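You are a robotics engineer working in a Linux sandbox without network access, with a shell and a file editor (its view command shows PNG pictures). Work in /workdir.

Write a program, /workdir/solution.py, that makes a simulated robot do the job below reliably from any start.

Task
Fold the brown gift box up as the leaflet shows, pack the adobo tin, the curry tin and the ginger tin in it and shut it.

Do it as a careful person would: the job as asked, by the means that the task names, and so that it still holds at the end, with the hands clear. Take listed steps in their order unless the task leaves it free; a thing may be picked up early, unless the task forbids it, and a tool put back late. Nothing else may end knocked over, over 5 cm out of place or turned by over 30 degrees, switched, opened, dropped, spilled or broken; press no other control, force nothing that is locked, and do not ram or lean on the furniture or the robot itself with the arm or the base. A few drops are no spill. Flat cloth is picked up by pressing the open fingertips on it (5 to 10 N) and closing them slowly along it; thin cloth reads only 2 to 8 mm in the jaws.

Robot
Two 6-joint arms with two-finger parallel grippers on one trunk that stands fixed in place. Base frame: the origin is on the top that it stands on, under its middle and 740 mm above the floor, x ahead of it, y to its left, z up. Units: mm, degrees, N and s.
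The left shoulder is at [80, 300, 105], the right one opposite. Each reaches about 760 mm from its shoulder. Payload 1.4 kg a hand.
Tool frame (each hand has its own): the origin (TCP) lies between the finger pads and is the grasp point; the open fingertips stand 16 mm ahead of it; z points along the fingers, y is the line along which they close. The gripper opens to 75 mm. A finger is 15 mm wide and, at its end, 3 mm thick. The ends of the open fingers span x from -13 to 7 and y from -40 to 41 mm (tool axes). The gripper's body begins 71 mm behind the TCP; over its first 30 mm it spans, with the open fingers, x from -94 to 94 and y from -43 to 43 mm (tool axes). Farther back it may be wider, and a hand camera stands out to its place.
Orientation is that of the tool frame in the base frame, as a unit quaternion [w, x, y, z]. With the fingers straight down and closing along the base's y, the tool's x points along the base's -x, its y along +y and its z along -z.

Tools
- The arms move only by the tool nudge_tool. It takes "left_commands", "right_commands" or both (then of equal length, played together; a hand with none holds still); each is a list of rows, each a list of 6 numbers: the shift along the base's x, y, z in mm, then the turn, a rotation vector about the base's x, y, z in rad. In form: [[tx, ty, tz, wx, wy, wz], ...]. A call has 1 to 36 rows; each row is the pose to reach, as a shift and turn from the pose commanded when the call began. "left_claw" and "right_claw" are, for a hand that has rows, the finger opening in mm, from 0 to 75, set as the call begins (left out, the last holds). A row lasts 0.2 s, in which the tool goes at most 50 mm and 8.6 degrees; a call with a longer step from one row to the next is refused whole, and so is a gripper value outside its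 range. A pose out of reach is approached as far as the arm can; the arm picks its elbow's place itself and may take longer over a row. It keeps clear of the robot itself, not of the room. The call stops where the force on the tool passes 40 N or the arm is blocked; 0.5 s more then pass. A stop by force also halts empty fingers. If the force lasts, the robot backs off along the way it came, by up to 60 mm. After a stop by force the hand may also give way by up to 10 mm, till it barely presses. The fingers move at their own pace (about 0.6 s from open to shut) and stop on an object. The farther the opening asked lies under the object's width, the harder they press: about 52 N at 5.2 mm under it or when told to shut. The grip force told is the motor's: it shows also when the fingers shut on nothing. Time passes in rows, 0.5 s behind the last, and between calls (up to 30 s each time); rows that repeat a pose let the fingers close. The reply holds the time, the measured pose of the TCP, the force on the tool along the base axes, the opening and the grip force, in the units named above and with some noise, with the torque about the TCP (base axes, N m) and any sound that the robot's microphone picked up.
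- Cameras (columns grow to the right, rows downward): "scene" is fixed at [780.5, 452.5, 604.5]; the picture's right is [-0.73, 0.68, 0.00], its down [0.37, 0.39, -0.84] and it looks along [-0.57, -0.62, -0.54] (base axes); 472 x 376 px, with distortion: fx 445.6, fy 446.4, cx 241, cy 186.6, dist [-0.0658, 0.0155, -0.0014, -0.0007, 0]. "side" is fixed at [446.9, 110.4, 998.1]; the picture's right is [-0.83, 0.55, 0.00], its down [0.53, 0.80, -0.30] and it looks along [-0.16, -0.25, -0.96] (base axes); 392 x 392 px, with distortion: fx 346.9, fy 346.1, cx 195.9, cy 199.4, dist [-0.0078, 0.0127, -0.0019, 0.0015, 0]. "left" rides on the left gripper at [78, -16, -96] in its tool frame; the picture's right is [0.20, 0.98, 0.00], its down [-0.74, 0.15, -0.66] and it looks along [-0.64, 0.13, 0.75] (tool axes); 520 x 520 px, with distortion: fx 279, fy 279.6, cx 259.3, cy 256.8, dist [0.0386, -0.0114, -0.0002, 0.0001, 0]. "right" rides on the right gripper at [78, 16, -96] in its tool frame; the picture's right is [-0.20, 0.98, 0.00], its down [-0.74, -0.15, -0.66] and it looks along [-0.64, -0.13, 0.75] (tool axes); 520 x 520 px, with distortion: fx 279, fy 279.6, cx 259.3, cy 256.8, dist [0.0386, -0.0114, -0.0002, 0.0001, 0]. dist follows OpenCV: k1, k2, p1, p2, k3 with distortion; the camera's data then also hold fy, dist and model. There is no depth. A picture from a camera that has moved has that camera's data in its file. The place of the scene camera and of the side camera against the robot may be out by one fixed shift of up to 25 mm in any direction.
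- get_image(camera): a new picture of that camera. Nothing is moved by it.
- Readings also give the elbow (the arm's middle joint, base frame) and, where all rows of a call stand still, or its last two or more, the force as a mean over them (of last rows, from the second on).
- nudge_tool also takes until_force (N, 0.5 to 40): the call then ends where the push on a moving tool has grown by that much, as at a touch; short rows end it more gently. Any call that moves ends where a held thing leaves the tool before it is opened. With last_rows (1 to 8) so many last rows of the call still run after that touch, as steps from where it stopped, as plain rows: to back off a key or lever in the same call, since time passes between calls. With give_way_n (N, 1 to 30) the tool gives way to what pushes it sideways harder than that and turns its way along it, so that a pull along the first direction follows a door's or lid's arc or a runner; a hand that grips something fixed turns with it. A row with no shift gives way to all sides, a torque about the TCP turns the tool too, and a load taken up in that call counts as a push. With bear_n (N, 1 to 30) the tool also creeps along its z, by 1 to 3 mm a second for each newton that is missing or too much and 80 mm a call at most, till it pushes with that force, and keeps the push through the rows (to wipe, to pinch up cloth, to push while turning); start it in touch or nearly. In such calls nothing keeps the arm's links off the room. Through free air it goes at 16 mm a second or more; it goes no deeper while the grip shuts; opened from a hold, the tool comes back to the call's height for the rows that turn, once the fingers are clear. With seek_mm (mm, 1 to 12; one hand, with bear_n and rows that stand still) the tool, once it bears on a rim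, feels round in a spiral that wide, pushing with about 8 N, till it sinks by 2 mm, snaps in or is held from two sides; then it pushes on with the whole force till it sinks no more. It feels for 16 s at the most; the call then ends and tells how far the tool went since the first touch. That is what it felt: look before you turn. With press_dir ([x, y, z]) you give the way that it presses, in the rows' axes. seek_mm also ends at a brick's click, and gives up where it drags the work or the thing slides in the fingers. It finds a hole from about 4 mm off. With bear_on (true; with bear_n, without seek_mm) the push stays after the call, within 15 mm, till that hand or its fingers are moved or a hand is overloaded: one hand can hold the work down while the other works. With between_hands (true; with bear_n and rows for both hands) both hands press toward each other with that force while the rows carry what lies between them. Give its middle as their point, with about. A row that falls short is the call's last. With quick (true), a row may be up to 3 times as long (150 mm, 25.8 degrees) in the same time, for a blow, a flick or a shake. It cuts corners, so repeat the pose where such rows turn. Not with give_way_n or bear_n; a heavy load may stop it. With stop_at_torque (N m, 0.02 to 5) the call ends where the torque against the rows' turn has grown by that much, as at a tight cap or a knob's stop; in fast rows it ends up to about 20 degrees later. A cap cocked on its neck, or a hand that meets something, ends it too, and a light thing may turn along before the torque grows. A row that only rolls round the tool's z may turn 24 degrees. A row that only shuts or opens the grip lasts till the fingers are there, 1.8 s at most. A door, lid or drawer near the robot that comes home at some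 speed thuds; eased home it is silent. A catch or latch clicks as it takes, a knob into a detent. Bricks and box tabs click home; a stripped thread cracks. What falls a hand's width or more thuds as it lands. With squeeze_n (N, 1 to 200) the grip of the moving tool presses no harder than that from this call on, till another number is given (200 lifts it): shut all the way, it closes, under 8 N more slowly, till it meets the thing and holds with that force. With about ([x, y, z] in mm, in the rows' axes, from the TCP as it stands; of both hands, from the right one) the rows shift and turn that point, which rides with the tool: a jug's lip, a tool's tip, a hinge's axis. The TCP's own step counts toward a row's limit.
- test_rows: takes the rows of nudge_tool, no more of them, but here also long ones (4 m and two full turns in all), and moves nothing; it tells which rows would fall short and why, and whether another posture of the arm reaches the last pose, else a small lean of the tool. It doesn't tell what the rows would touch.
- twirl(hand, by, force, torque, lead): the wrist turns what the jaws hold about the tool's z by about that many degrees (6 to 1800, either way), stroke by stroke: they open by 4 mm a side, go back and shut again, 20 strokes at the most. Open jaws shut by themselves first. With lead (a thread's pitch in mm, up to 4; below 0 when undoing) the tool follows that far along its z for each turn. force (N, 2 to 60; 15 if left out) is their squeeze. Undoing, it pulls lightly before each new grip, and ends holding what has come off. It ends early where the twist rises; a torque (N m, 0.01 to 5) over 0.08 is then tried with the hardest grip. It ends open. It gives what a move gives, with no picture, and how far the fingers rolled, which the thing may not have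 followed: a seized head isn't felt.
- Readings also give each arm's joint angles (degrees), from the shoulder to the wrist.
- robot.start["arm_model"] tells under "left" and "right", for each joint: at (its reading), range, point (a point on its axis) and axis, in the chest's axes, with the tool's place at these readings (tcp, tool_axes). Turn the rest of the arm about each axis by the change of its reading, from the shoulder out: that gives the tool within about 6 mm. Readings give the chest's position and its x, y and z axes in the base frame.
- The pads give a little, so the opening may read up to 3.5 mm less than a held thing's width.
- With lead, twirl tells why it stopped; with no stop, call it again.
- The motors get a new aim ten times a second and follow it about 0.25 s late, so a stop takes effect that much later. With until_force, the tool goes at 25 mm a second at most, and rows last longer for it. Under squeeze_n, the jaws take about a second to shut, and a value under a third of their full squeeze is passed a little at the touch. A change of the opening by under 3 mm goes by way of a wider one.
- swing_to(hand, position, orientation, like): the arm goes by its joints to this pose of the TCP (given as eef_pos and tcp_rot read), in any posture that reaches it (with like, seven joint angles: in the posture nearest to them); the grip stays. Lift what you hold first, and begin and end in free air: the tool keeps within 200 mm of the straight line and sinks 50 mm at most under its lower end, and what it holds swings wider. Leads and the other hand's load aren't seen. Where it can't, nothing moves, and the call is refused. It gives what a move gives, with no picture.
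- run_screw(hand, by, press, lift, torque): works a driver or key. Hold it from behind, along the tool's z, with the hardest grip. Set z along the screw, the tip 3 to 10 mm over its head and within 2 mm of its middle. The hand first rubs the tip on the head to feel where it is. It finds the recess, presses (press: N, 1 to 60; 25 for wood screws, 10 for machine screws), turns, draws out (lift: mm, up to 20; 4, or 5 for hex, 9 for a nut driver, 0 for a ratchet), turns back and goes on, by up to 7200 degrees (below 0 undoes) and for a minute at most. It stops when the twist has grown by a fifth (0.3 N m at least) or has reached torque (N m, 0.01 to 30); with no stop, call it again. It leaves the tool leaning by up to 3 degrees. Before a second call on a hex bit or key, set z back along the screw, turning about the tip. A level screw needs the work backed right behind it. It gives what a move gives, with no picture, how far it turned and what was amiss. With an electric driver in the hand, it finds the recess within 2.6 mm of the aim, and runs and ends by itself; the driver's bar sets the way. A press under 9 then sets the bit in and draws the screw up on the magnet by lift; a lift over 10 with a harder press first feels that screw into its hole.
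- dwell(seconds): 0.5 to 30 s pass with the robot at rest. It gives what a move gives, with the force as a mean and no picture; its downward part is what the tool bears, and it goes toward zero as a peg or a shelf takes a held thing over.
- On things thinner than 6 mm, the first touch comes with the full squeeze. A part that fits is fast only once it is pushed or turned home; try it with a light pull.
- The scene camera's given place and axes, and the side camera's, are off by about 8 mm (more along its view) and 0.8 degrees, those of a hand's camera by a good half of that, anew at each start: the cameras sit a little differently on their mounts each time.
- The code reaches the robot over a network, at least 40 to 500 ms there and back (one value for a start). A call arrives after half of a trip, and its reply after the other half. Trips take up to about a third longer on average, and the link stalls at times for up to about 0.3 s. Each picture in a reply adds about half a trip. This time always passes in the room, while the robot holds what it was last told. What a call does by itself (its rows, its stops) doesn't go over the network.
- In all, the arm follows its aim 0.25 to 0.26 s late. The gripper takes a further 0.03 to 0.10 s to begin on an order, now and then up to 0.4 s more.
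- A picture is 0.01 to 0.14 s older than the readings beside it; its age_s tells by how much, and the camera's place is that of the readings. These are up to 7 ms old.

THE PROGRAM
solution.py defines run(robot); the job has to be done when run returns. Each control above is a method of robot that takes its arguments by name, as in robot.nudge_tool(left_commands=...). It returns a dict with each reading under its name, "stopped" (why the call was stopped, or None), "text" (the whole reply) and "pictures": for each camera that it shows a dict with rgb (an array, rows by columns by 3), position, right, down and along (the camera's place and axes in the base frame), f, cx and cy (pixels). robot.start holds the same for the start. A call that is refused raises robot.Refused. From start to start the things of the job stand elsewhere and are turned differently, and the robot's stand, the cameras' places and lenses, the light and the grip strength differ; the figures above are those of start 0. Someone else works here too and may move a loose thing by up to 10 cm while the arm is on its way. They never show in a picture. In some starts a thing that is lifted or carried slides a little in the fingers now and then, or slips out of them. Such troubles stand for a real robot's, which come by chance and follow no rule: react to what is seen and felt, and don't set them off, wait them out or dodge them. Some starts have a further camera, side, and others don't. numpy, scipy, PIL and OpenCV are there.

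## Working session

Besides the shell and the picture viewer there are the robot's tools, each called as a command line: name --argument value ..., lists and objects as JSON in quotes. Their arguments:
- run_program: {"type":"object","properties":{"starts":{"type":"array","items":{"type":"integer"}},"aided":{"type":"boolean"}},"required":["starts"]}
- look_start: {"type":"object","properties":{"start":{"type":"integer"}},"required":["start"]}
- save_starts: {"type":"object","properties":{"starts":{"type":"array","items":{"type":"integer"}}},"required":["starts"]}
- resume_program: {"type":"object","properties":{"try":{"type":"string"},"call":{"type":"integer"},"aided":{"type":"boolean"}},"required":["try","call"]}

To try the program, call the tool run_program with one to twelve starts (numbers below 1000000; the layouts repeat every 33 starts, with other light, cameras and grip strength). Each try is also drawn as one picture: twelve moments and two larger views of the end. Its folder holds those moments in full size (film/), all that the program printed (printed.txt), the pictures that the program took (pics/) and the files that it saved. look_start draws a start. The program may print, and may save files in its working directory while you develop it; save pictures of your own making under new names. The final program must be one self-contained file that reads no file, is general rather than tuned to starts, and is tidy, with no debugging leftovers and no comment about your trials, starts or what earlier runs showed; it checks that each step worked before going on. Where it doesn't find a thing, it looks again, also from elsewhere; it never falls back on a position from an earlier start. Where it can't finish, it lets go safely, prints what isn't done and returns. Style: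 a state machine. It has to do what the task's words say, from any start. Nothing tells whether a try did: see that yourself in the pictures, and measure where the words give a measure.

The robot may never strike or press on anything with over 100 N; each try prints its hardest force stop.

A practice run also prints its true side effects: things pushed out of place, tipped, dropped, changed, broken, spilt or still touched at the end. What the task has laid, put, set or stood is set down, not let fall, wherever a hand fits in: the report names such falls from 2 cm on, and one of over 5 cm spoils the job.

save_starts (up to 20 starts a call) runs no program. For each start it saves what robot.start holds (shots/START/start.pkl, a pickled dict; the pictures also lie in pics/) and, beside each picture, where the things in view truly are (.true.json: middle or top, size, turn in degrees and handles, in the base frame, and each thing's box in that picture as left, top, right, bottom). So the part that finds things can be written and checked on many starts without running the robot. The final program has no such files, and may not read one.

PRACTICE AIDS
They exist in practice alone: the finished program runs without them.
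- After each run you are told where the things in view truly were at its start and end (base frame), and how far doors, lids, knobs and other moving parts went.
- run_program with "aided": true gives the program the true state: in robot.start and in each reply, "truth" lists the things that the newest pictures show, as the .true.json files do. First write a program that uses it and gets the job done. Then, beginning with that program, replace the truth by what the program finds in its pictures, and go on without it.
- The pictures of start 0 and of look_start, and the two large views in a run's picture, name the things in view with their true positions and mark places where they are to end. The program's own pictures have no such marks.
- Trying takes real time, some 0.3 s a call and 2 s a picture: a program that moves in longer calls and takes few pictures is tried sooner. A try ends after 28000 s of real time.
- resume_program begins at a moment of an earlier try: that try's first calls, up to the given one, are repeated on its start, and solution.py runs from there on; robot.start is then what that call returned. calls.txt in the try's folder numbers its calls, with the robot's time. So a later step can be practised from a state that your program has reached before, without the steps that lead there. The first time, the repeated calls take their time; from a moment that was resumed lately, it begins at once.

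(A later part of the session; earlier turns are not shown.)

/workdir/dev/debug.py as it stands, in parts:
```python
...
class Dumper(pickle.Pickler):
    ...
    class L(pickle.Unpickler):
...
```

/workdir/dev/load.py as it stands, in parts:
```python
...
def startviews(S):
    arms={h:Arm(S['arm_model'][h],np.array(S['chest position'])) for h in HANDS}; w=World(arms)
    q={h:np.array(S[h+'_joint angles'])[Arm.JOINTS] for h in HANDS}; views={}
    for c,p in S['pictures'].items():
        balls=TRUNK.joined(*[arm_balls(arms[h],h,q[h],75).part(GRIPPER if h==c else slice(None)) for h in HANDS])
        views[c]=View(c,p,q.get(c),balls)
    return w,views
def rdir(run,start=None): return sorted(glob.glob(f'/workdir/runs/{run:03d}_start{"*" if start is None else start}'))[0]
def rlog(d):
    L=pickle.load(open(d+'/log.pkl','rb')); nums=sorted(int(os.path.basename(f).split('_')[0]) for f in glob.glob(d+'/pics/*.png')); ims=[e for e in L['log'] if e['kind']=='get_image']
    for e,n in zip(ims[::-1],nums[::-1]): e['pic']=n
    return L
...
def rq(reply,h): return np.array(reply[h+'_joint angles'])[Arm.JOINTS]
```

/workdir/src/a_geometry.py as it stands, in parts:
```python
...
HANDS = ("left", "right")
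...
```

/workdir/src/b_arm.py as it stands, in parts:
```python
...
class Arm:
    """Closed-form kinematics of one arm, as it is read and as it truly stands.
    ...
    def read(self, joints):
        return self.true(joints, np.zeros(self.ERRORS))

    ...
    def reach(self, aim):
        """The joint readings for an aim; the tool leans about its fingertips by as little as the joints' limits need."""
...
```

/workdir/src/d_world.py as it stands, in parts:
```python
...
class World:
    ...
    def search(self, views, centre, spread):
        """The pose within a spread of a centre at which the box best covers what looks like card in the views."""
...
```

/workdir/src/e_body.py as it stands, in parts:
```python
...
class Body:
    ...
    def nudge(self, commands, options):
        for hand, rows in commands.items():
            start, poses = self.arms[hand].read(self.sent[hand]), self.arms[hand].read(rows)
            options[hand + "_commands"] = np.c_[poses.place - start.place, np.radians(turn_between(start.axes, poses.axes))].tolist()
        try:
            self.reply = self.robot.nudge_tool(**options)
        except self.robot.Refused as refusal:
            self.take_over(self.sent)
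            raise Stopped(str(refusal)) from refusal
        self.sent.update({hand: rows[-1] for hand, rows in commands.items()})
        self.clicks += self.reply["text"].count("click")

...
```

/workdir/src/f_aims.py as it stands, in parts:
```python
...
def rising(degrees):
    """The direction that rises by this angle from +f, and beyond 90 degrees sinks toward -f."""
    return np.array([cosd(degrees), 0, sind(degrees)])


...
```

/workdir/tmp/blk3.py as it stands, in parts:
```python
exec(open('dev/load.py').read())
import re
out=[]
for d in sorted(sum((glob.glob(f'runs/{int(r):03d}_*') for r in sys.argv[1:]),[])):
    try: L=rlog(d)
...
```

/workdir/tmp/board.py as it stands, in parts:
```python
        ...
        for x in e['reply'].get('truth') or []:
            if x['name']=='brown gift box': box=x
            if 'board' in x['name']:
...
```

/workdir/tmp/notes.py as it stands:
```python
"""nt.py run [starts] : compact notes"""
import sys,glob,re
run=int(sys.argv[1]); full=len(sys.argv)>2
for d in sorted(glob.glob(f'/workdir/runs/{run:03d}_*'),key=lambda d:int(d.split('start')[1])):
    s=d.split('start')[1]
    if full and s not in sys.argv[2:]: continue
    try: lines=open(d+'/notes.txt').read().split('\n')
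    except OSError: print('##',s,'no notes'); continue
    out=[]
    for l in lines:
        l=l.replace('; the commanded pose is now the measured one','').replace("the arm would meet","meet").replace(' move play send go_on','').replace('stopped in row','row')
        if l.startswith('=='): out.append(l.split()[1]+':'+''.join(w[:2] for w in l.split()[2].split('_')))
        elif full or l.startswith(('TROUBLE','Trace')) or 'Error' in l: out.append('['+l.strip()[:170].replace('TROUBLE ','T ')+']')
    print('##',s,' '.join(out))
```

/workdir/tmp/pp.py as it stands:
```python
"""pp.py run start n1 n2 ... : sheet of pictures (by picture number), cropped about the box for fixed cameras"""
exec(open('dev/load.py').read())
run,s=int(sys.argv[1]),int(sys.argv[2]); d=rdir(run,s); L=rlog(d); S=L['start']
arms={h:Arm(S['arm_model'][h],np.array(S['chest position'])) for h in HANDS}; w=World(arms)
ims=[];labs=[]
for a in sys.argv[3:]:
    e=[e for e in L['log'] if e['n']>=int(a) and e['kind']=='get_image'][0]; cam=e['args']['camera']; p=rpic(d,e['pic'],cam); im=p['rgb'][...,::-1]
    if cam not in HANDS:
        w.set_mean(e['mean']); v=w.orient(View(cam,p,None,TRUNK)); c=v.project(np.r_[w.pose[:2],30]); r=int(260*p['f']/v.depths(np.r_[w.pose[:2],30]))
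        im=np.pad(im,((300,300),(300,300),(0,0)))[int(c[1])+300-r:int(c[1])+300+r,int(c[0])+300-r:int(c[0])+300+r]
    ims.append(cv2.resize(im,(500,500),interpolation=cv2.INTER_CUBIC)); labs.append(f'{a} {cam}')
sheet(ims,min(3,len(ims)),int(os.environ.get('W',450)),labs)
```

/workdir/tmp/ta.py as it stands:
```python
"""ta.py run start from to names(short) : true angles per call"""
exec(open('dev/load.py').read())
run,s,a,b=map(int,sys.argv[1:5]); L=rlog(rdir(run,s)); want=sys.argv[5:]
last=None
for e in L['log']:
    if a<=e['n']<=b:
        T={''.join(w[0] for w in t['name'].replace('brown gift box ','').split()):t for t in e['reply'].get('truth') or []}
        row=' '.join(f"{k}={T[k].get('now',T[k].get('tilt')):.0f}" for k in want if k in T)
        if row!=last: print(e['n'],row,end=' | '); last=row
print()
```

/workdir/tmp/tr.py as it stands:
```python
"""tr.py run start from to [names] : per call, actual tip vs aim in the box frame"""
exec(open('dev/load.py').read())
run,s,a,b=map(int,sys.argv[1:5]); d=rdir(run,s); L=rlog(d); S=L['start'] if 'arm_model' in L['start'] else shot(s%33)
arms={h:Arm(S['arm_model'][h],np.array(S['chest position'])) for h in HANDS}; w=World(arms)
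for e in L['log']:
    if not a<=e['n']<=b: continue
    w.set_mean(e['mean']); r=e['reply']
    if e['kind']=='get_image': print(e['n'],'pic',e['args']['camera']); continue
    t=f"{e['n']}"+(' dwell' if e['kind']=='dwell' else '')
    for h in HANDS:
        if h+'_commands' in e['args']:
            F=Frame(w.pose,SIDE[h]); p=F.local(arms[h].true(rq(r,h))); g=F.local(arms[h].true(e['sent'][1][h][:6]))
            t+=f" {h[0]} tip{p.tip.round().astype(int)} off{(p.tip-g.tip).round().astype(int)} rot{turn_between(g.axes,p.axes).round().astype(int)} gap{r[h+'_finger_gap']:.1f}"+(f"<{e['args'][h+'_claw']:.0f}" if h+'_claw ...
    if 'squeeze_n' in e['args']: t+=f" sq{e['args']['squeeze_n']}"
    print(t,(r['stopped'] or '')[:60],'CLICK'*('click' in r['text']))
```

```bash
cd /workdir; export OMP_NUM_THREADS=1; python3 tmp/notes.py 94 1 29 31 24 16 | python3 -c "
import sys,re
for l in sys.stdin:
    m=re.search(r'\d+:fowi',l)
    print(l[:5], l[m.start():].strip()[:1500] if m else '')
"; python3 tmp/tr.py 94 2 393 428; python3 tmp/ta.py 94 2 393 444 bgb l llw rlw
```

```text
## 1  392:fowi [station [ 315. -137. -106.] room 14] [unseen l] [400 L 315,-137,254 e-3,1,-0 lfe=86/90] [station [ 352. -121.  -90.] room 9] [419 L 349,-118,269 e-6,1,0 t2 ba=92 li=42/42 lw=97/98 rw=88/88] [426 L 325,-93,269 e-1,-3,-1 li=41/36 fl=13/-14 lw=97/87] [436 L 301,-80,252 e-0,2,0 fl=13/-22 lw=88/87] [T the crease 'lid' stands at only 40 degrees @ fold_wings press_lid confirm] 436:re [unseen f rw] [unseen f] [unseen f] [448 L 300,-81,252 e-1,1,0] 448:fowi [454 L 299,-80,253 e-2,2,1 fl=19/-22] [station [ 361. -113.  -91.] room 10] [!! 467  4: meet the other arm; short by 4.0 mm and 4.0 degrees)] [474 L 362,-115,266 e-3,0,-1 li=44/42 lw=81/100 rw=74/88] [481 L 355,-116,265 e2,-7,-2 fl=18/-5 lw=81/88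] [490 L 350,-108,267 e1,1,2 li=55/64 fl=9/-20 lw=88/88 rw=88/88] [T the crease 'lid' stands at only 55 degrees @ fold_wings press_lid confirm] 490:re [unseen f] [500 L 345,-109,265 e-4,0,0 fl=17/-20 rt=87/90] 500:tu [T the left hand has not got the flap @ tuck take check_grip] 512:re [!! 515 5 at its end (1 is at the shoulder); short by 14.0 mm and 4.0 degrees)] [unseen rw] [529 L 347,-97,266 e-2,1,1 fl=-5/-13 li=96/89 lw=77/88 rw=98/88] 529:tu [!! 539  5 at its end (1 is at the shoulder); short by 3.0 mm and 3.0 degrees)] [!! 550 heard: thud, thud, thud] [STOP 550 row 2 (left hand): the held thing left the tool] [unseen l f] [unseen l f] [unseen l f] [560 L 480,7,269 e-65,-119,21 t88 li=74 fl=94 ri=99] 560:prli [unseen l] [unseen l] [unseen l] [578 L 482,7,269 e-63,-119,21 t88 l
## 16 441:fowi [station [358. 122. 290.] room 14] [447 L 358,122,290 e-5,-1,0] [station [400. 137. 268.] room 24] [466 L 401,132,266 e-5,-3,-0 t1 li=46/44 lw=90/88 rw=93/94] [473 L 396,131,268 e-5,-2,1 rw=93/88] [482 L 409,127,264 e-9,-9,1 li=70/67 rw=87/88] 482:tu [508 L 414,129,263 e-5,-3,-1 fl=96/95] 508:prli [522 L 414,129,263 e-5,-3,-1 li=90/94 fl=84/85] 522:fi []
## 24 527:fowi [station [ 326. -128. -107.] room 14] [533 L 327,-128,253 e-9,-3,0] [station [ 396. -132.  -88.] room 21] [552 L 395,-131,273 e-9,-2,-0 ba=86 li=47/48 lw=94/95 rw=77/88] [559 L 381,-110,273 e-9,-1,-1 lw=91/87] [568 L 424,-111,257 e-8,-2,-0 li=69/69 rw=87/88] 568:tu [T row 3 steps farther than a row can; nothing moved @ tuck take do perform move play send nudge] []
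## 29 374:fowi [station [328.  53. -84.] room 14] [unseen l] [unseen l] [unseen l] [384 L 328,53,276 e-7,3,1] [station [355. 114. -90.] room 18] [403 L 351,109,268 e-11,5,0 t6 ba=91 li=44/40 lw=99/87 rw=93/95] [410 L 349,100,270 e-10,2,1 t5 fl=-49/-1 rw=95/87] [unseen f] [unseen f] [unseen f] [423 L 345,102,273 e-6,3,1 li=66/66 fl=-50/-25 lw=89/88 rw=89/88] 423:tu [T the right hand has not got the flap @ tuck take check_grip] 435:re [!! 438 5 at its end (1 is at the shoulder); short by 23.0 mm and 3.0 degrees)] [T an arm fell short of its aim @ recover let_go release] [unseen f lw] [unseen f] [unseen f] [453 L 320,115,273 e-7,3,1 ba=90/91 li=62/60 fl=-31/-25 rw=97/88] 453:tu [T the right hand has not got the flap @ tuck take check_grip] 465:re [!! 468 5 at its end (1 is at the shoulder); short by 20.0 mm and 4.0 degrees)] [T an arm fell short of its aim @ recover let_go release] [unseen f] [481 L 326,123,272 e-7,4,1 fl=88/-18 lw=82/88 rw=87/88] 481:prli [!! 490 heard: thud] [T the box does not stay in its place @ press_lid do approach] 493:re [unseen f b l f lw rw] [unseen f b l f lw rw] [unseen f b l f lw rw] [505 L 419,-6,269 e-239,-42,3 t133 li=91 lw=89] 505:prli [unseen l f] [unseen l f] [unseen l f] [523 L 421,-39,271 e-237,-75,5 t133] 523:fi []
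## 31 332:fowi [station [323.  58. 281.] room 14] [338 L 323,58,281 e2,-2,-0] [station [366. 110. 269.] room 15] [357 L 363,112,270 e4,1,-0 li=47/47 lw=91/88 rw=84/97] [364 L 351,93,270 e7,1,1 rw=81/87] [373 L 326,86,285 e13,-2,-5 rw=88/88] [T the crease 'lid' stands at only 46 degrees @ fold_wings press_lid confirm] 373:re [381 L 316,88,289 e3,0,-1] 381:fowi [387 L 317,87,289 e4,-1,-1 lw=85/88] [T there is no free way for the left arm @ fold_wings take_wings approach travel way way way] 387:re [395 L 317,88,289 e4,-0,-1] 395:fowi [401 L 317,89,288 e4,1,-2] [T the box does not stay in its place @ fold_wings take_wings approach] 417:re [431 L 390,133,302 e4,-1,-1 li=60/60] 431:tu [T the place [410. -28. 158.] is out of reach @ tuck take do approach travel reach] 438:re [449 L 394,125,301 e5,-1,-1] 449:tu [T the place [411. -36. 158.] is out of reach @ tuck take do approach travel reach] []
393 pic right
394 l tip[-67 186 156] off[ 1  4 -5] rot[0 0 0] gap69.8<70  
395 pic side
396 pic scene
397 pic left
398 r tip[-73 183 161] off[-2  1  0] rot[0 0 0] gap70.3<70  
399 pic side
400 pic scene
401 pic right
402 l tip[-71 124 142] off[ 1  2 -5] rot[0 0 0] gap69.8  
403 r tip[-74 124 147] off[-1  1  0] rot[0 0 0] gap70.3  
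404 l tip[-70 122 145] off[ 0  2 -3] rot[0 0 0] gap2.2<0 r tip[-71 119 149] off[-1 -1  2] rot[0 0 0] gap2.1<0  
405 l tip[-54  87 145] off[-2 -1 -6] rot[0 0 1] gap2.2 r tip[-52  87 151] off[ 0 -1  1] rot[0 0 1] gap2.1  
406 l tip[22 96 98] off[-1 -2 -4] rot[ 0 -1  1] gap2.2 r tip[-34  68 103] off[1 0 0] rot[0 0 1] gap2.1  
407 l tip[22 96 99] off[-1 -2 -4] rot[ 1 -1  1] gap2.2  
408 r tip[ 12  87 103] off[ 0 -1  0] rot[0 0 0] gap2.1  
409 r tip[ 11  89 104] off[-1  2  1] rot[0 0 0] gap16.2<16 sq200  
410 r tip[ 44 134 123] off[-1  3  1] rot[-1  0 -1] gap16.2  
411 pic side
412 pic scene
413 r tip[-17 113 180] off[-2  3  0] rot[ 0  0 -1] gap0.0<0  
414 r tip[ 25  39 163] off[-3  4 -1] rot[ 0  0 -1] gap0.0  
415 l tip[ 9 89 98] off[-1  1  0] rot[0 0 0] gap2.2  
416 l tip[ 9 90 99] off[-1  2  1] rot[0 0 0] gap16.1<16 sq200  
417 l tip[ 44 132 104] off[-1  0 -5] rot[0 0 0] gap16.1  
418 pic side
419 pic scene
420 r tip[ 38  40 118] off[10  5 -7] rot[ 1 -3 -1] gap0.0  
421 r tip[44 40 69] off[2 5 1] rot[ 1 -1 -1] gap0.0  
422 r tip[ 17  38 141] off[-2  3  0] rot[ 0  0 -1] gap0.0  
423 pic side
424 pic scene
425 r tip[108 129 168] off[-1  2  0] rot[ 0  0 -1] gap74.7<75  
426 pic right
427 l tip[102 132 212] off[-1  1 -1] rot[0 0 0] gap74.9<75  
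428 pic left
393 bgb=0 l=-4 llw=0 rlw=-1 | 398 bgb=0 llw=0 rlw=-1 | 402 bgb=0 l=-4 llw=0 rlw=-1 | 404 bgb=1 l=-5 llw=22 rlw=22 | 405 bgb=0 l=-5 llw=99 rlw=95 | 406 bgb=1 llw=96 rlw=98 | 407 bgb=1 llw=96 rlw=97 | 409 bgb=2 llw=94 rlw=88 | 410 bgb=2 l=45 llw=95 rlw=88 | 414 bgb=1 l=44 llw=97 rlw=88 | 416 bgb=0 l=44 llw=88 rlw=88 | 417 bgb=0 l=43 llw=88 rlw=88 | 420 bgb=0 l=69 llw=88 rlw=88 | 421 bgb=0 l=91 llw=89 rlw=89 | 422 bgb=0 l=67 llw=88 rlw=88 | 427 bgb=0 l=48 llw=88 rlw=88 | 429 bgb=0 l=51 llw=88 rlw=88 | 439 bgb=20 l=53 llw=88 rlw=88 | 440 bgb=25 l=57 rlw=88 | 441 bgb=25 l=57 llw=88 rlw=88 | 442 bgb=25 l=58 llw=88 rlw=88 | 443 bgb=26 l=58 llw=88 rlw=88 | 
```

```bash
cd /workdir; export OMP_NUM_THREADS=1; cat > tmp/tb.py <<'E'
"""tb.py run start from to names: true box pose and angles per call, printed when they change"""
exec(open('dev/load.py').read())
run,s,a,b=map(int,sys.argv[1:5]); L=rlog(rdir(run,s)); last=''; out=[]
sh=lambda n:''.join(w[0] for w in n.replace('brown gift box ','').split())
for e in L['log']:
    if not a<=e['n']<=b: continue
    T={t['name']:t for t in e['reply'].get('truth') or []}; B=T.get('brown gift box')
    if not B: continue
    t=f"{B['centre'][0]:.0f},{B['centre'][1]:.0f},{B['yaw']%360:.0f}"+(f" t{B['tilt']}" if B['tilt'] else '')+''.join(f" {sh(n)}={v['now']:.0f}" for n,v in T.items() if 'now' in v and sh(n) in sys.argv[5:])
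    if t!=last: out.append(f"{e['n']}{'l' if 'left_commands' in e['args'] else ''}{'r' if 'right_commands' in e['args'] else ''}: {t}")
    last=t
print(' | '.join(out))
E
for a in "2 404 429" "1 411 436" "31 349 373" "24 544 568" "29 395 423" "16 458 482"; do python3 tmp/tb.py 94 $a l tf; done
```

```text
404lr: 323,-122,252 t1 l=-5 tf=-1 | 405lr: 326,-120,250 l=-5 tf=-12 | 406lr: 345,-109,272 t1 | 408r: 345,-108,272 t1 | 409r: 349,-108,275 t2 | 410r: 347,-108,274 t2 l=45 | 413r: 347,-107,274 t2 l=45 tf=-1 | 414r: 345,-105,272 t1 tf=-1 l=44 | 416l: 341,-106,271 tf=-1 l=44 | 417l: 340,-104,271 tf=-1 l=43 | 420r: 348,-100,273 tf=-1 l=69 | 421r: 351,-99,274 tf=-6 l=91 | 422r: 353,-98,274 tf=-1 l=67 | 427l: 354,-139,288 tf=-1 l=48 | 429r: 378,-124,297 tf=0 l=51
411lr: 321,-138,254 l=-1 | 412lr: 323,-138,254 l=-1 tf=-37 | 413lr: 357,-120,271 t1 | 414l: 357,-119,271 t2 | 416r: 356,-120,270 t2 | 417r: 355,-119,269 t2 l=42 | 420r: 355,-119,270 t2 l=42 tf=-37 | 421r: 355,-119,270 t2 tf=-2 l=42 | 422l: 354,-118,269 t1 tf=-2 l=42 | 423l: 354,-118,269 t1 tf=-3 l=42 | 424l: 326,-90,270 tf=-14 l=36 | 427r: 308,-81,259 l=46 tf=-27 | 428r: 308,-81,256 l=58 | 429r: 301,-82,252 l=51 tf=-23 | 432r: 301,-82,252 l=49 tf=-22 | 434l: 301,-82,252 tf=-22 l=38
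349lr: 321,57,283 l=-3 tf=-1 | 350lr: 320,58,283 l=-3 tf=-14 | 351lr: 358,112,270 | 354l: 363,113,268 t1 | 355l: 359,111,270 l=47 tf=-1 | 359l: 359,111,270 tf=-0 l=47 | 362r: 344,93,268 tf=3 l=43 | 363: 344,92,269 tf=2 l=42 | 365l: 334,88,274 l=55 tf=0 | 366l: 339,86,277 l=63 tf=-13 | 367l: 323,88,285 l=46 tf=-1 | 370l: 313,88,290 tf=-1 l=46
544lr: 337,-125,253 t1 l=-3 tf=-0 | 545lr: 336,-125,253 l=-3 tf=-13 | 546lr: 402,-130,272 | 547l: 402,-130,273 | 549r: 404,-129,273 | 550r: 404,-129,273 l=48 | 553r: 404,-129,273 l=48 tf=-3 | 554r: 403,-128,273 tf=-1 l=48 | 557l: 390,-109,274 tf=1 l=44 | 560r: 405,-97,271 tf=-8 l=67 | 561r: 435,-101,256 t11 tf=-23 l=93 | 562r: 432,-109,257 tf=-3 l=69 | 565r: 432,-109,257 tf=-1 l=69 | 567l: 432,-109,257 tf=-1
395lr: 338,53,276 t1 l=-14 tf=-47 | 396lr: 341,44,279 t1 l=-14 tf=-47 | 397lr: 356,100,269 t3 | 398r: 357,100,269 t3 | 400l: 362,104,268 t6 | 401l: 362,104,268 t6 l=40 | 404l: 363,104,268 t6 l=40 tf=-47 | 405l: 361,101,268 t5 tf=-1 l=41 | 406r: 359,98,269 t5 tf=-0 l=41 | 407r: 359,98,269 t5 tf=-1 l=41 | 411l: 351,99,272 tf=-15 l=57 | 412l: 351,99,272 l=90 tf=-27 | 413l: 351,99,272 tf=-25 l=66
458lr: 363,121,290 l=-2 | 459lr: 362,124,290 l=-2 tf=-12 | 460lr: 405,138,266 t1 | 462l: 405,137,266 t1 | 463l: 408,137,264 t2 | 464l: 406,135,266 t1 l=44 | 467l: 406,135,266 t1 l=44 tf=-1 | 468l: 404,134,267 t1 tf=-1 l=44 | 470r: 402,136,267 tf=-1 l=44 | 471r: 401,133,267 tf=-1 l=43 | 474l: 411,130,266 tf=-1 l=69 | 475l: 413,129,266 tf=-5 l=90 | 476l: 415,128,266 tf=-1 l=66 | 479l: 414,129,266 tf=-0 l=67 | 481r: 418,136,263 tf=1 l=67
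```

```bash
cd /workdir; export OMP_NUM_THREADS=1; python3 tmp/tr.py 94 1 411 429 | grep -v pic; python3 tmp/pp.py 94 1 418 419 425 426 430 431
```

```text
411 l tip[-63 123 144] off[ 1  3 -4] rot[ 0  0 -1] gap1.9<0 r tip[-65 119 145] off[-1  0 -2] rot[-1  0  1] gap2.1<0  
412 l tip[-46  87 146] off[ 0 -1 -3] rot[0 0 0] gap1.9 r tip[-47  88 147] off[-1  0 -2] rot[0 1 1] gap2.1  
413 l tip[  8 105  99] off[ 3 -3 -4] rot[ 0 -1  0] gap2.3 r tip[-42  61 101] off[ 1  0 -1] rot[0 1 1] gap2.1  
414 l tip[  7 105  98] off[ 2 -3 -5] rot[ 0 -1  0] gap2.3  
415 r tip[ 11  87 102] off[0 0 0] rot[0 0 0] gap2.1  
416 r tip[ 10  87 104] off[-2  1  2] rot[0 1 0] gap15.8<16 sq200  
417 r tip[ 43 136 121] off[-3  6  1] rot[ 0  1 -1] gap15.8  
420 r tip[-16 112 180] off[-1  2  0] rot[-1  0  0] gap0.1<0  
421 r tip[ 23  37 165] off[-5  2  0] rot[0 1 0] gap0.1  
422 l tip[14 83 98] off[1 0 0] rot[-1  0  0] gap2.0  
423 l tip[14 86 98] off[ 1  3 -1] rot[-1  0 -1] gap15.9<16 sq200  
424 l tip[ 49 125 104] off[ 2  0 -5] rot[ 0 -1 -1] gap15.8  
427 r tip[ 29  39 128] off[1 4 4] rot[-1  1  0] gap0.1  
428 r tip[14 29 91] off[-28  -6  24] rot[-3  8 -1] gap0.1  
429 r tip[ 18  37 138] off[-2  2 -3] rot[-1  0  1] gap0.1  
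```

View /workdir/tmp/a.png

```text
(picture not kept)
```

```bash
cd /workdir; export OMP_NUM_THREADS=1
python3 tmp/tb.py 94 1 529 552 l tf; python3 tmp/tr.py 94 1 534 550 | grep -v pic | cut -c1-110; python3 tmp/tb.py 94 16 482 508 l tf;  python3 tmp/tr.py 94 16 486 503 | grep -v pic| cut -c1-110; python3 tmp/tb.py 94 29 384 396 l tf; python3 tmp/pp.py 94 2 423 424 426 428 430 431
```

```text
529: 349,-98,265 tf=-13 l=64 | 530r: 349,-98,265 l=64 tf=-13 | 535r: 349,-98,265 l=64 | 537l: 349,-98,265 | 538: 349,-98,265 tf=-13 | 540lr: 349,-98,265 l=64 tf=-13 | 541l: 349,-98,265 tf=-13 l=64 | 542l: 374,-106,262 t15 tf=7 l=61 | 543l: 415,-110,263 t29 tf=22 l=46 | 544l: 470,-102,266 t57 tf=52 l=45 | 545l: 459,-100,266 t66 tf=53 l=45 | 546l: 452,-99,267 t64 tf=60 l=45 | 547l: 453,-101,267 t65 tf=54 l=45 | 548l: 471,-82,274 t62 tf=37 l=43 | 549l: 485,34,291 t59 tf=34 l=43 | 550r: 547,124,248 t89 | 551lr: 545,126,248 t88
534 r tip[-10 141  83] off[ 25  16 -37] rot[ 6 -7  1] gap0.1<0  
535 r tip[-11 126  37] off[ 24  16 -39] rot[ 6 -7  0] gap0.1  
536 r tip[  9 131   1] off[ 44  34 -67] rot[ 11 -13   0] gap0.1  
537 l tip[ 87 134 138] off[ 5  3 -5] rot[1 0 0] gap39.5<40  
539 l tip[ 89 135 135] off[ 6  4 -8] rot[ 1 -2  0] gap39.5<40  
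540 l tip[ 84 130 151] off[ 1 -1  8] rot[-1  1  1] gap39.5 r tip[  2 124  17] off[ 38  27 -51] rot[  9 -10   0
541 l tip[ 85  75 139] off[ 3 -1 -1] rot[ 0 -1  1] gap39.5  
542 l tip[ 85  76 129] off[ 2  0 -2] rot[ 0 -2  1] gap2.0<0  
543 l tip[ 64  76 146] off[-1  0  0] rot[-1  0  0] gap2.0  
544 l tip[ 40  78 109] off[-3  2 -7] rot[ 2  0 -1] gap2.0  
545 l tip[51 79 84] off[ 1  3 -9] rot[ 2 -1 -1] gap2.0  
546 l tip[55 78 74] off[-1  2  1] rot[ 1 -3 -1] gap2.0  
547 l tip[57 77 71] off[-4  1 -2] rot[ 1  0 -1] gap2.0  
548 l tip[60 77 71] off[-1  1 -2] rot[ 1 -1  0] gap11.6<11  
549 l tip[ 60 135  86] off[ 3  0 -7] rot[ 2 -1  1] gap11.7  
550 r tip[  1 124  19] off[0 0 0] rot[0 0 0] gap0.1 stopped in row 2 (left hand): the held thing left the tool
482: 418,136,263 tf=1 l=67 | 483l: 418,136,263 l=67 tf=1 | 489l: 417,135,263 l=67 tf=1 | 490r: 417,135,263 l=66 tf=1 | 494r: 417,135,263 tf=1 l=66 | 495r: 419,134,264 t1 tf=19 l=67 | 496r: 421,133,265 t1 tf=39 l=56 | 497r: 421,133,265 t1 tf=98 l=55 | 498r: 421,133,264 t1 tf=98 l=66 | 499r: 419,133,264 tf=100 l=68 | 500r: 419,133,263 tf=97 l=69 | 501r: 420,133,264 tf=96 l=71 | 502r: 419,132,264 l=71 tf=95
487 l tip[-34 126 118] off[ 1  1 -2] rot[0 0 0] gap0.0<0  
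488 l tip[-34 109  72] off[ 1 -1 -4] rot[-1  0  0] gap0.0  
489 l tip[-35 103  67] off[ 0  6 -1] rot[1 0 0] gap0.0  
490 r tip[115  95 204] off[ 29 -36  69] rot[-2 10  5] gap39.9<40  
491 r tip[ 88 130 133] off[ 2 -1 -3] rot[-1  0  1] gap39.9  
493 r tip[ 88 130 132] off[ 2 -1 -4] rot[-1  0  1] gap39.9<40  
494 r tip[ 88  75 132] off[ 2 -1  0] rot[-1  1  1] gap39.9  
495 r tip[ 88  75 122] off[ 2 -1 -3] rot[0 0 1] gap2.4<0  
496 r tip[ 70  77 139] off[ 5  1 -7] rot[ 0 -2  2] gap2.4  
497 r tip[ 48  78 106] off[  6   2 -10] rot[ 2 -2  1] gap2.1  
498 r tip[55 77 81] off[  4   1 -11] rot[ 2 -2  1] gap2.1  
499 r tip[57 78 72] off[2 2 0] rot[ 1 -4  0] gap2.2  
500 r tip[59 78 72] off[-2  2 -1] rot[0 1 1] gap2.1  
501 r tip[62 78 73] off[ 0  2 -1] rot[0 0 1] gap11.3<11  
502 r tip[ 58 133  90] off[ 1 -1 -2] rot[0 0 1] gap11.3  
503 l tip[-36 101  70] off[-1  0  3] rot[-1  1  0] gap0.0  
384: 335,50,275 tf=-47 l=-13 | 385l: 335,50,275 l=-13 tf=-47 | 389r: 335,50,275 l=-13 | 393l: 335,50,275 l=-13 tf=-47 | 394r: 335,50,275 l=-13 | 395lr: 338,53,276 t1 l=-14 tf=-47 | 396lr: 341,44,279 t1 l=-14 tf=-47
```

View /workdir/tmp/a.png

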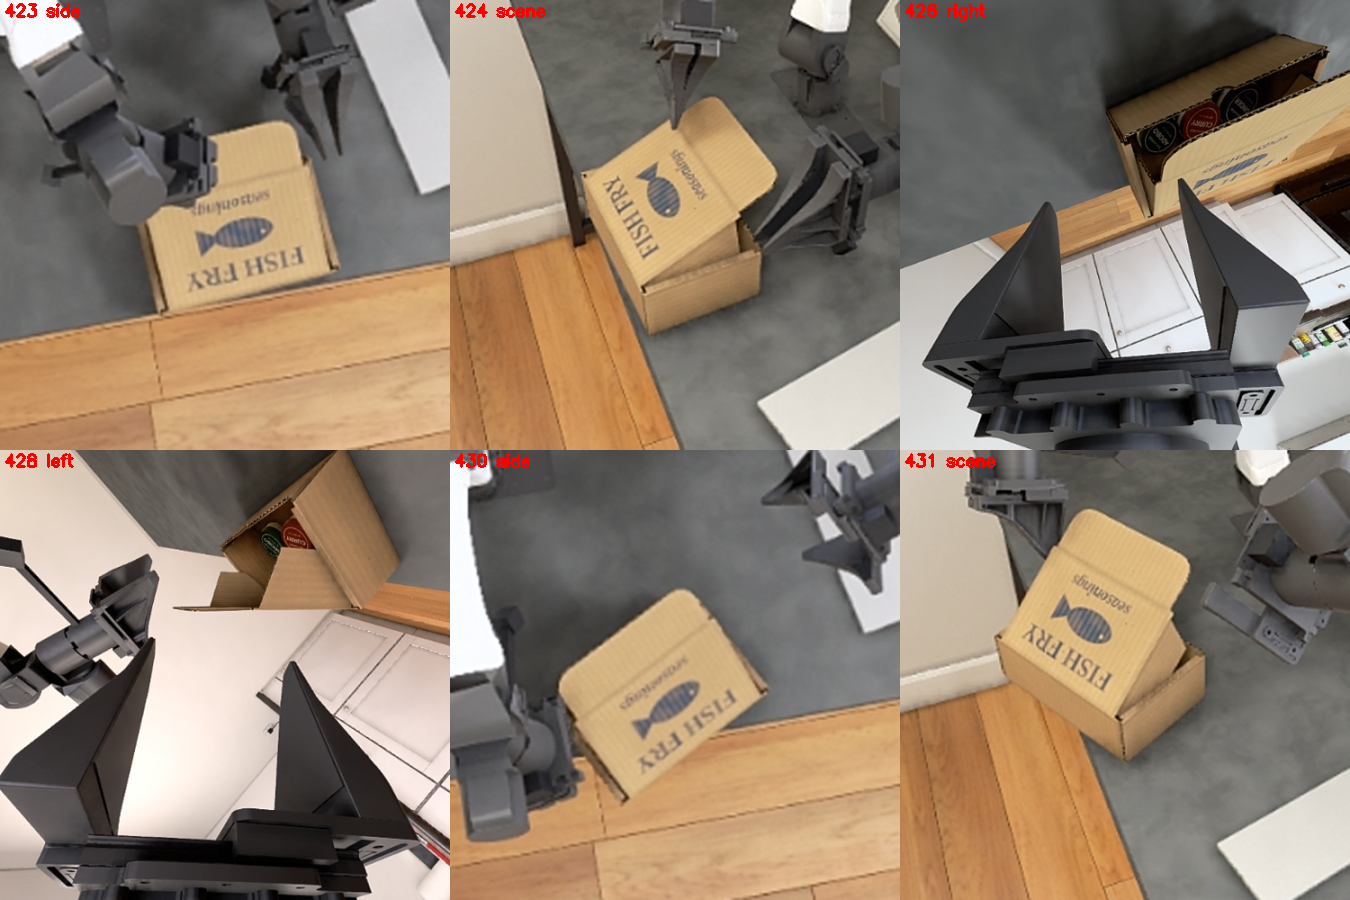

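```bash
cd /workdir; export OMP_NUM_THREADS=1; python3 tmp/tr.py 94 1 500 534 | grep -v pic | cut -c1-130; python3 - <<'E'
exec(open('dev/load.py').read())
L=rlog('runs/094_start1')
for e in L['log']:
    if e['n'] in (513,514,515,516,517): print(e['n'],[k for k in e['args']],[l for l in e['reply']['text'].split('\n') if not re.match(r'(left_|right_|clock|chest)',l)])
L=rlog('runs/094_start29'); last=None
for e in L['log']:
    for t in e['reply'].get('truth') or []:
        if 'tuck flap' in t['name'] and round(t['now'])!=last: last=round(t['now']); print(e['n'],last,end='; ')
E
python3 tmp/notes.py 94 29 | cut -c1-1500
```

```text
501 r tip[-27 129 116] off[ 8  4 -4] rot[ 1 -1  1] gap0.0<0  
505 r tip[-26 128 116] off[ 9  3 -4] rot[ 1 -1  1] gap0.0<0  
506 r tip[-24 111  68] off[11  1 -8] rot[ 1 -2  1] gap0.0  
507 r tip[-24 104  65] off[10  7 -3] rot[ 1 -2  1] gap0.0  
508 l tip[ 79 138 138] off[  6   7 -21] rot[3 1 1] gap40.0<40  
510 l tip[ 69 136 147] off[ -3   5 -12] rot[2 1 1] gap40.0<40  
511 l tip[ 79  84 141] off[  6   8 -15] rot[2 1 2] gap40.0  
512 l tip[ 76  88 139] off[  8  12 -18] rot[2 0 3] gap0.0<0  
513 l tip[ 83  94 118] off[  7   6 -22] rot[ 2 -1  1] gap0.0  
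514 l tip[ 86  96 116] off[ 10   8 -24] rot[3 0 2] gap30.1<30 sq200  
515 l tip[ 63 127 130] off[ 15 -52 -27] rot[-4  5  5] gap30.1  
516 l tip[ 52 182 156] off[ 5  3 -1] rot[ 1 -1 -1] gap30.1 r tip[-22 104  58] off[ 13   7 -10] rot[ 1 -3  0] gap0.0  
517 r tip[-25 103  65] off[-3 -1  6] rot[0 1 0] gap0.0  
518 r tip[-24 108  58] off[-2  4  0] rot[0 0 0] gap30.4<30 sq200  
519 r tip[ 22 153 121] off[ 26  12 -38] rot[ 4 -8  1] gap30.2  
524 r tip[ -3 197 114] off[ 27  18 -36] rot[ 9 -3 -2] gap74.8<75  
526 l tip[ 89 164 167] off[ 6  4 -1] rot[ 0 -1 -2] gap74.8<75  
528 r tip[ 40 162 126] off[ 25  15 -38] rot[ 3 -9  1] gap74.8<75  
530 r tip[-10 140  84] off[ 25  15 -36] rot[ 6 -7  1] gap0.1<0  
534 r tip[-10 141  83] off[ 25  16 -37] rot[ 6 -7  1] gap0.1<0  
513 ['left_commands'] ["left joints allow a turn about the tool's z of: [180.0, -80.0]", 'stops so far: 1']
514 ['squeeze_n', 'left_claw', 'left_commands'] ["left joints allow a turn about the tool's z of: [180.0, -80.0]", 'stops so far: 1']
515 ['left_commands'] ['left hand out of reach, approached as far as the arm can: row 2 (row 2: joint 5 at its end (1 is at the shoulder); short by 14.0 mm and 4.0 degrees)', "left joints allow a turn about the tool's z of: [140.0, -110.0]", 'stops so far: 1']
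516 ['left_commands', 'right_commands'] ["left joints allow a turn about the tool's z of: [110.0, -140.0]", "right joints allow a turn about the tool's z of: [120.0, -130.0]", 'stops so far: 1']
517 ['right_commands'] ["right joints allow a turn about the tool's z of: [120.0, -130.0]", 'stops so far: 1']
1 0; 124 -80; 125 -85; 126 -82; 127 -81; 128 -48; 372 -47; 405 -1; 406 0; 407 -1; 411 -15; 412 -27; 413 -25; 465 -18; 482 -15; 486 -18; ## 29 0:su 34:drtoed [station [312. 181.  65.] room 22] [46 L 305,178,67 e-6,2,1] [station [315. 178.  67.] room 25] [58 L 331,175,67 e-7,2,0] [station [316. 175.  67.] room 25] 58:liea [station [306. 159.  94.] room 25] [74 L 303,148,91 e-7,2,1 rfe=49/49] 74:befr [station [315. 246.  80.] room 25] [90 L 308,236,81 e-7,3,0 fr=31/31] 90:turo [station [ 336.  176. -107.] room 25] [107 L 333,172,252 e-7,3,1 fr=89/90] 107:raba [!! 114 12: meet the other arm; short by 6.0 mm and 1.0 degrees)] [!! 118  1: meet the other arm; short by 9.0 mm and 0.0 degrees)] [123 L 333,184,253 e-6,4,0 fr=53/53 ba=87/90 li=6/0] 123:crba [STOP 124 row 17 (right hand): the arm was blocked] [137 L 344,188,255 e-8,3,0 ba=95/95 li=-10/-13 fl=0/-48 lbe=-43/-42 lw=-7/0 rbe=-45/-42 rw=-7/-0] 137:foea [station [305. 255. -88.] room 25] [152 L 306,259,271 e-8,2,0 fr=87/88 ba=94/88] [169 L 307,258,271 e-8,2,0 ba=84/82 rfe=97/97 rbe=96/96] 169:rosi [STOP 178 row 7 (right hand): the force on the tool passed its limit at 40 N (the readings are from after the stop); the commande] [T row 7 (right hand): the force on the tool passed its limit at 40 N (the readings are from after the stop); the commanded pose is now the me @ roll_side raise_side] 178:re [unseen l f rw] [unseen l f] [unseen l f] [196 L 329,272,265 e-8,3,1 fr=52/54 fl=-19/-48 li=-9] 196:rosi [station [305. 255. -88.]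 room 25] [211 L 307,256,272 e-7,1,1 fr=87/89] [!! 231 heard: click, click] [244 L 306,252,273 e-8,1,1 fl=-25 rfe=85/90 rbe=86/90 ro=90/90
```

```bash
cd /workdir; export OMP_NUM_THREADS=1; cat > tmp/sync.py <<'E'
exec(open('dev/load.py').read())
for d in sorted(sum((glob.glob(f'runs/{int(r):03d}_*') for r in sys.argv[1:]),[])):
    L=rlog(d); S=L['start']; Z={h:Arm(S['arm_model'][h],np.array(S['chest position'])) for h in HANDS}; log=[e for e in L['log'] if e['kind']=='nudge_tool']
    ev=[i for i,e in enumerate(log) if e['reply']['stopped'] or 'short by' in e['reply']['text']]
    def free(a,b,h):
        o=[Z[h].read(rq(e['reply'],h)).place-Z[h].read(e['sent'][1][h][:6]).place for e in log[a:b] if h+'_commands' in e['args'] and e['args'].get(h+'_claw')==75 and len(e['args'][h+'_commands'])<36 and not e['sent'][1][h][6:].any()]
        return f"{np.median(o[:6],0).round().astype(int)}x{len(o[:6])}" if o else '-'
    for k,i in enumerate(ev):
        e=log[i]; nxt=ev[k+1] if k+1<len(ev) else len(log)
        if e['reply']['stopped'] or nxt-i<6: continue
        m=re.search(r"(left|right) hand out of reach.*?row (\d+).*?: (.{12}).*short by ([\d.]+)",e['reply']['text']); t=f"{d[9:]} {e['n']} {m[1][0]} r{m[2]}/{len(e['args'][m[1]+'_commands'])} {m[3]} {m[4]}"
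        for h in HANDS:
            s=Z[h].read(e['sent'][0][h]).place
            if h+'_commands' in e['args']: s=s+np.array(e['args'][h+'_commands'])[int(m[2])-1,:3]
            t+=f" | {h[0]}{'*' if h+'_commands' in e['args'] else ' '} strain{(s-Z[h].read(rq(e['reply'],h)).place).round().astype(int)} later{free(i+1,nxt,h)}"
        print(re.sub(r'\[ +','[',re.sub(' +',' ',t)))
E
python3 tmp/sync.py 91 93 94
```

```text
start12 122 r r2/4 the arm woul 28.0 | l* strain[-1 1 1] later[2 4 14]x2 | r* strain[-14 -24 -2] later-
start12 141 r r1/5 the arm woul 23.0 | l strain[0 -3 -4] later[3 0 9]x2 | r* strain[-13 -17 7] later-
start12 165 r r15/17 the arm can' 5.0 | l strain[-11 0 -21] later[-8 0 -9]x2 | r* strain[3 2 5] later[-2 0 -3]x2
start13 90 r r1/5 the arm woul 21.0 | l strain[0 0 0] later[-1 0 2]x4 | r* strain[-14 -3 15] later[1 1 8]x4
start13 173 l r2/5 the arm woul 21.0 | l* strain[-9 25 4] later[-2 5 3]x2 | r strain[5 -4 14] later[0 -3 4]x1
start16 113 r r2/5 the arm woul 36.0 | l strain[-23 2 -35] later- | r* strain[-1 -16 -51] later-
start16 125 r r19/33 joint 6 at i 17.0 | l strain[-4 2 -13] later[-3 2 -4]x4 | r* strain[2 0 96] later[-1 0 19]x4
start22 223 l r3/8 the arm woul 32.0 | l* strain[-6 4 -30] later[-12 7 -46]x1 | r* strain[11 -26 -27] later[24 -58 -57]x1
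start22 236 r r23/29 joint 6 at i 22.0 | l strain[11 -7 53] later[-2 0 5]x2 | r* strain[-40 62 37] later[-4 4 -5]x3
start31 120 r r2/5 the arm woul 36.0 | l* strain[6 1 4] later[8 0 12]x2 | r* strain[-21 -29 3] later[-3 -8 -51]x2
start4 141 r r2/4 the arm woul 36.0 | l* strain[4 -1 4] later[7 -1 3]x1 | r* strain[-27 25 -10] later[0 1 -1]x2
start4 153 r r2/6 the arm woul 13.0 | l* strain[-2 -1 -2] later[-5 1 0]x1 | r* strain[-1 -10 -8] later[-2 0 -2]x2
start4 164 r r13/16 the arm woul 15.0 | l strain[7 1 1] later[3 2 1]x1 | r* strain[-11 1 -10] later[-3 3 0]x2
start7 71 r r2/5 the arm woul 22.0 | l strain[-1 1 1] later[-1 1 0]x6 | r* strain[-18 -1 17] later[0 3 6]x6
start7 157 l r3/5 the arm woul 14.0 | l* strain[-3 9 41] later[0 9 -9]x2 | r strain[8 3 3] later[2 1 7]x2
start0 122 l r7/15 the arm woul 15.0 | l* strain[-41 29 -87] later[-31 33 -75]x5 | r strain[1 3 3] later[0 3 3]x6
start0 200 l r6/9 the arm woul 22.0 | l* strain[-49 17 -51] later[-32 12 -44]x2 | r strain[-1 3 -5] later[1 10 -6]x6
start1 467 r r4/17 the arm woul 4.0 | l* strain[-3 5 -8] later[-4 8 -13]x2 | r* strain[-12 -1 -7] later[-9 -2 -5]x3
start1 515 l r2/6 joint 5 at i 14.0 | l* strain[9 5 10] later[-6 4 -1]x1 | r strain[-16 -11 -32] later[-26 -14 -37]x2
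start1 539 l r1/4 joint 5 at i 3.0 | l* strain[5 -4 -1] later- | r strain[17 10 31] later-
start2 300 l r2/4 the arm woul 23.0 | l* strain[-4 -3 -22] later[-2 0 -2]x4 | r* strain[0 -2 2] later[-3 -4 1]x1
start2 336 l r2/4 the arm woul 17.0 | l* strain[2 3 -16] later[-1 2 -4]x3 | r* strain[-1 2 -1] later[-4 -1 -3]x1
start2 357 l r1/8 the arm woul 13.0 | l* strain[1 0 -11] later[1 3 -1]x6 | r strain[0 2 0] later[1 -3 0]x6
start29 438 r r3/6 joint 5 at i 23.0 | l strain[-24 15 -37] later[-24 16 -36]x2 | r* strain[16 -12 14] later[-1 -2 8]x2
start29 468 r r4/6 joint 5 at i 20.0 | l strain[20 -14 31] later[-5 1 -6]x6 | r* strain[8 -17 -9] later[-3 -3 -1]x5
```

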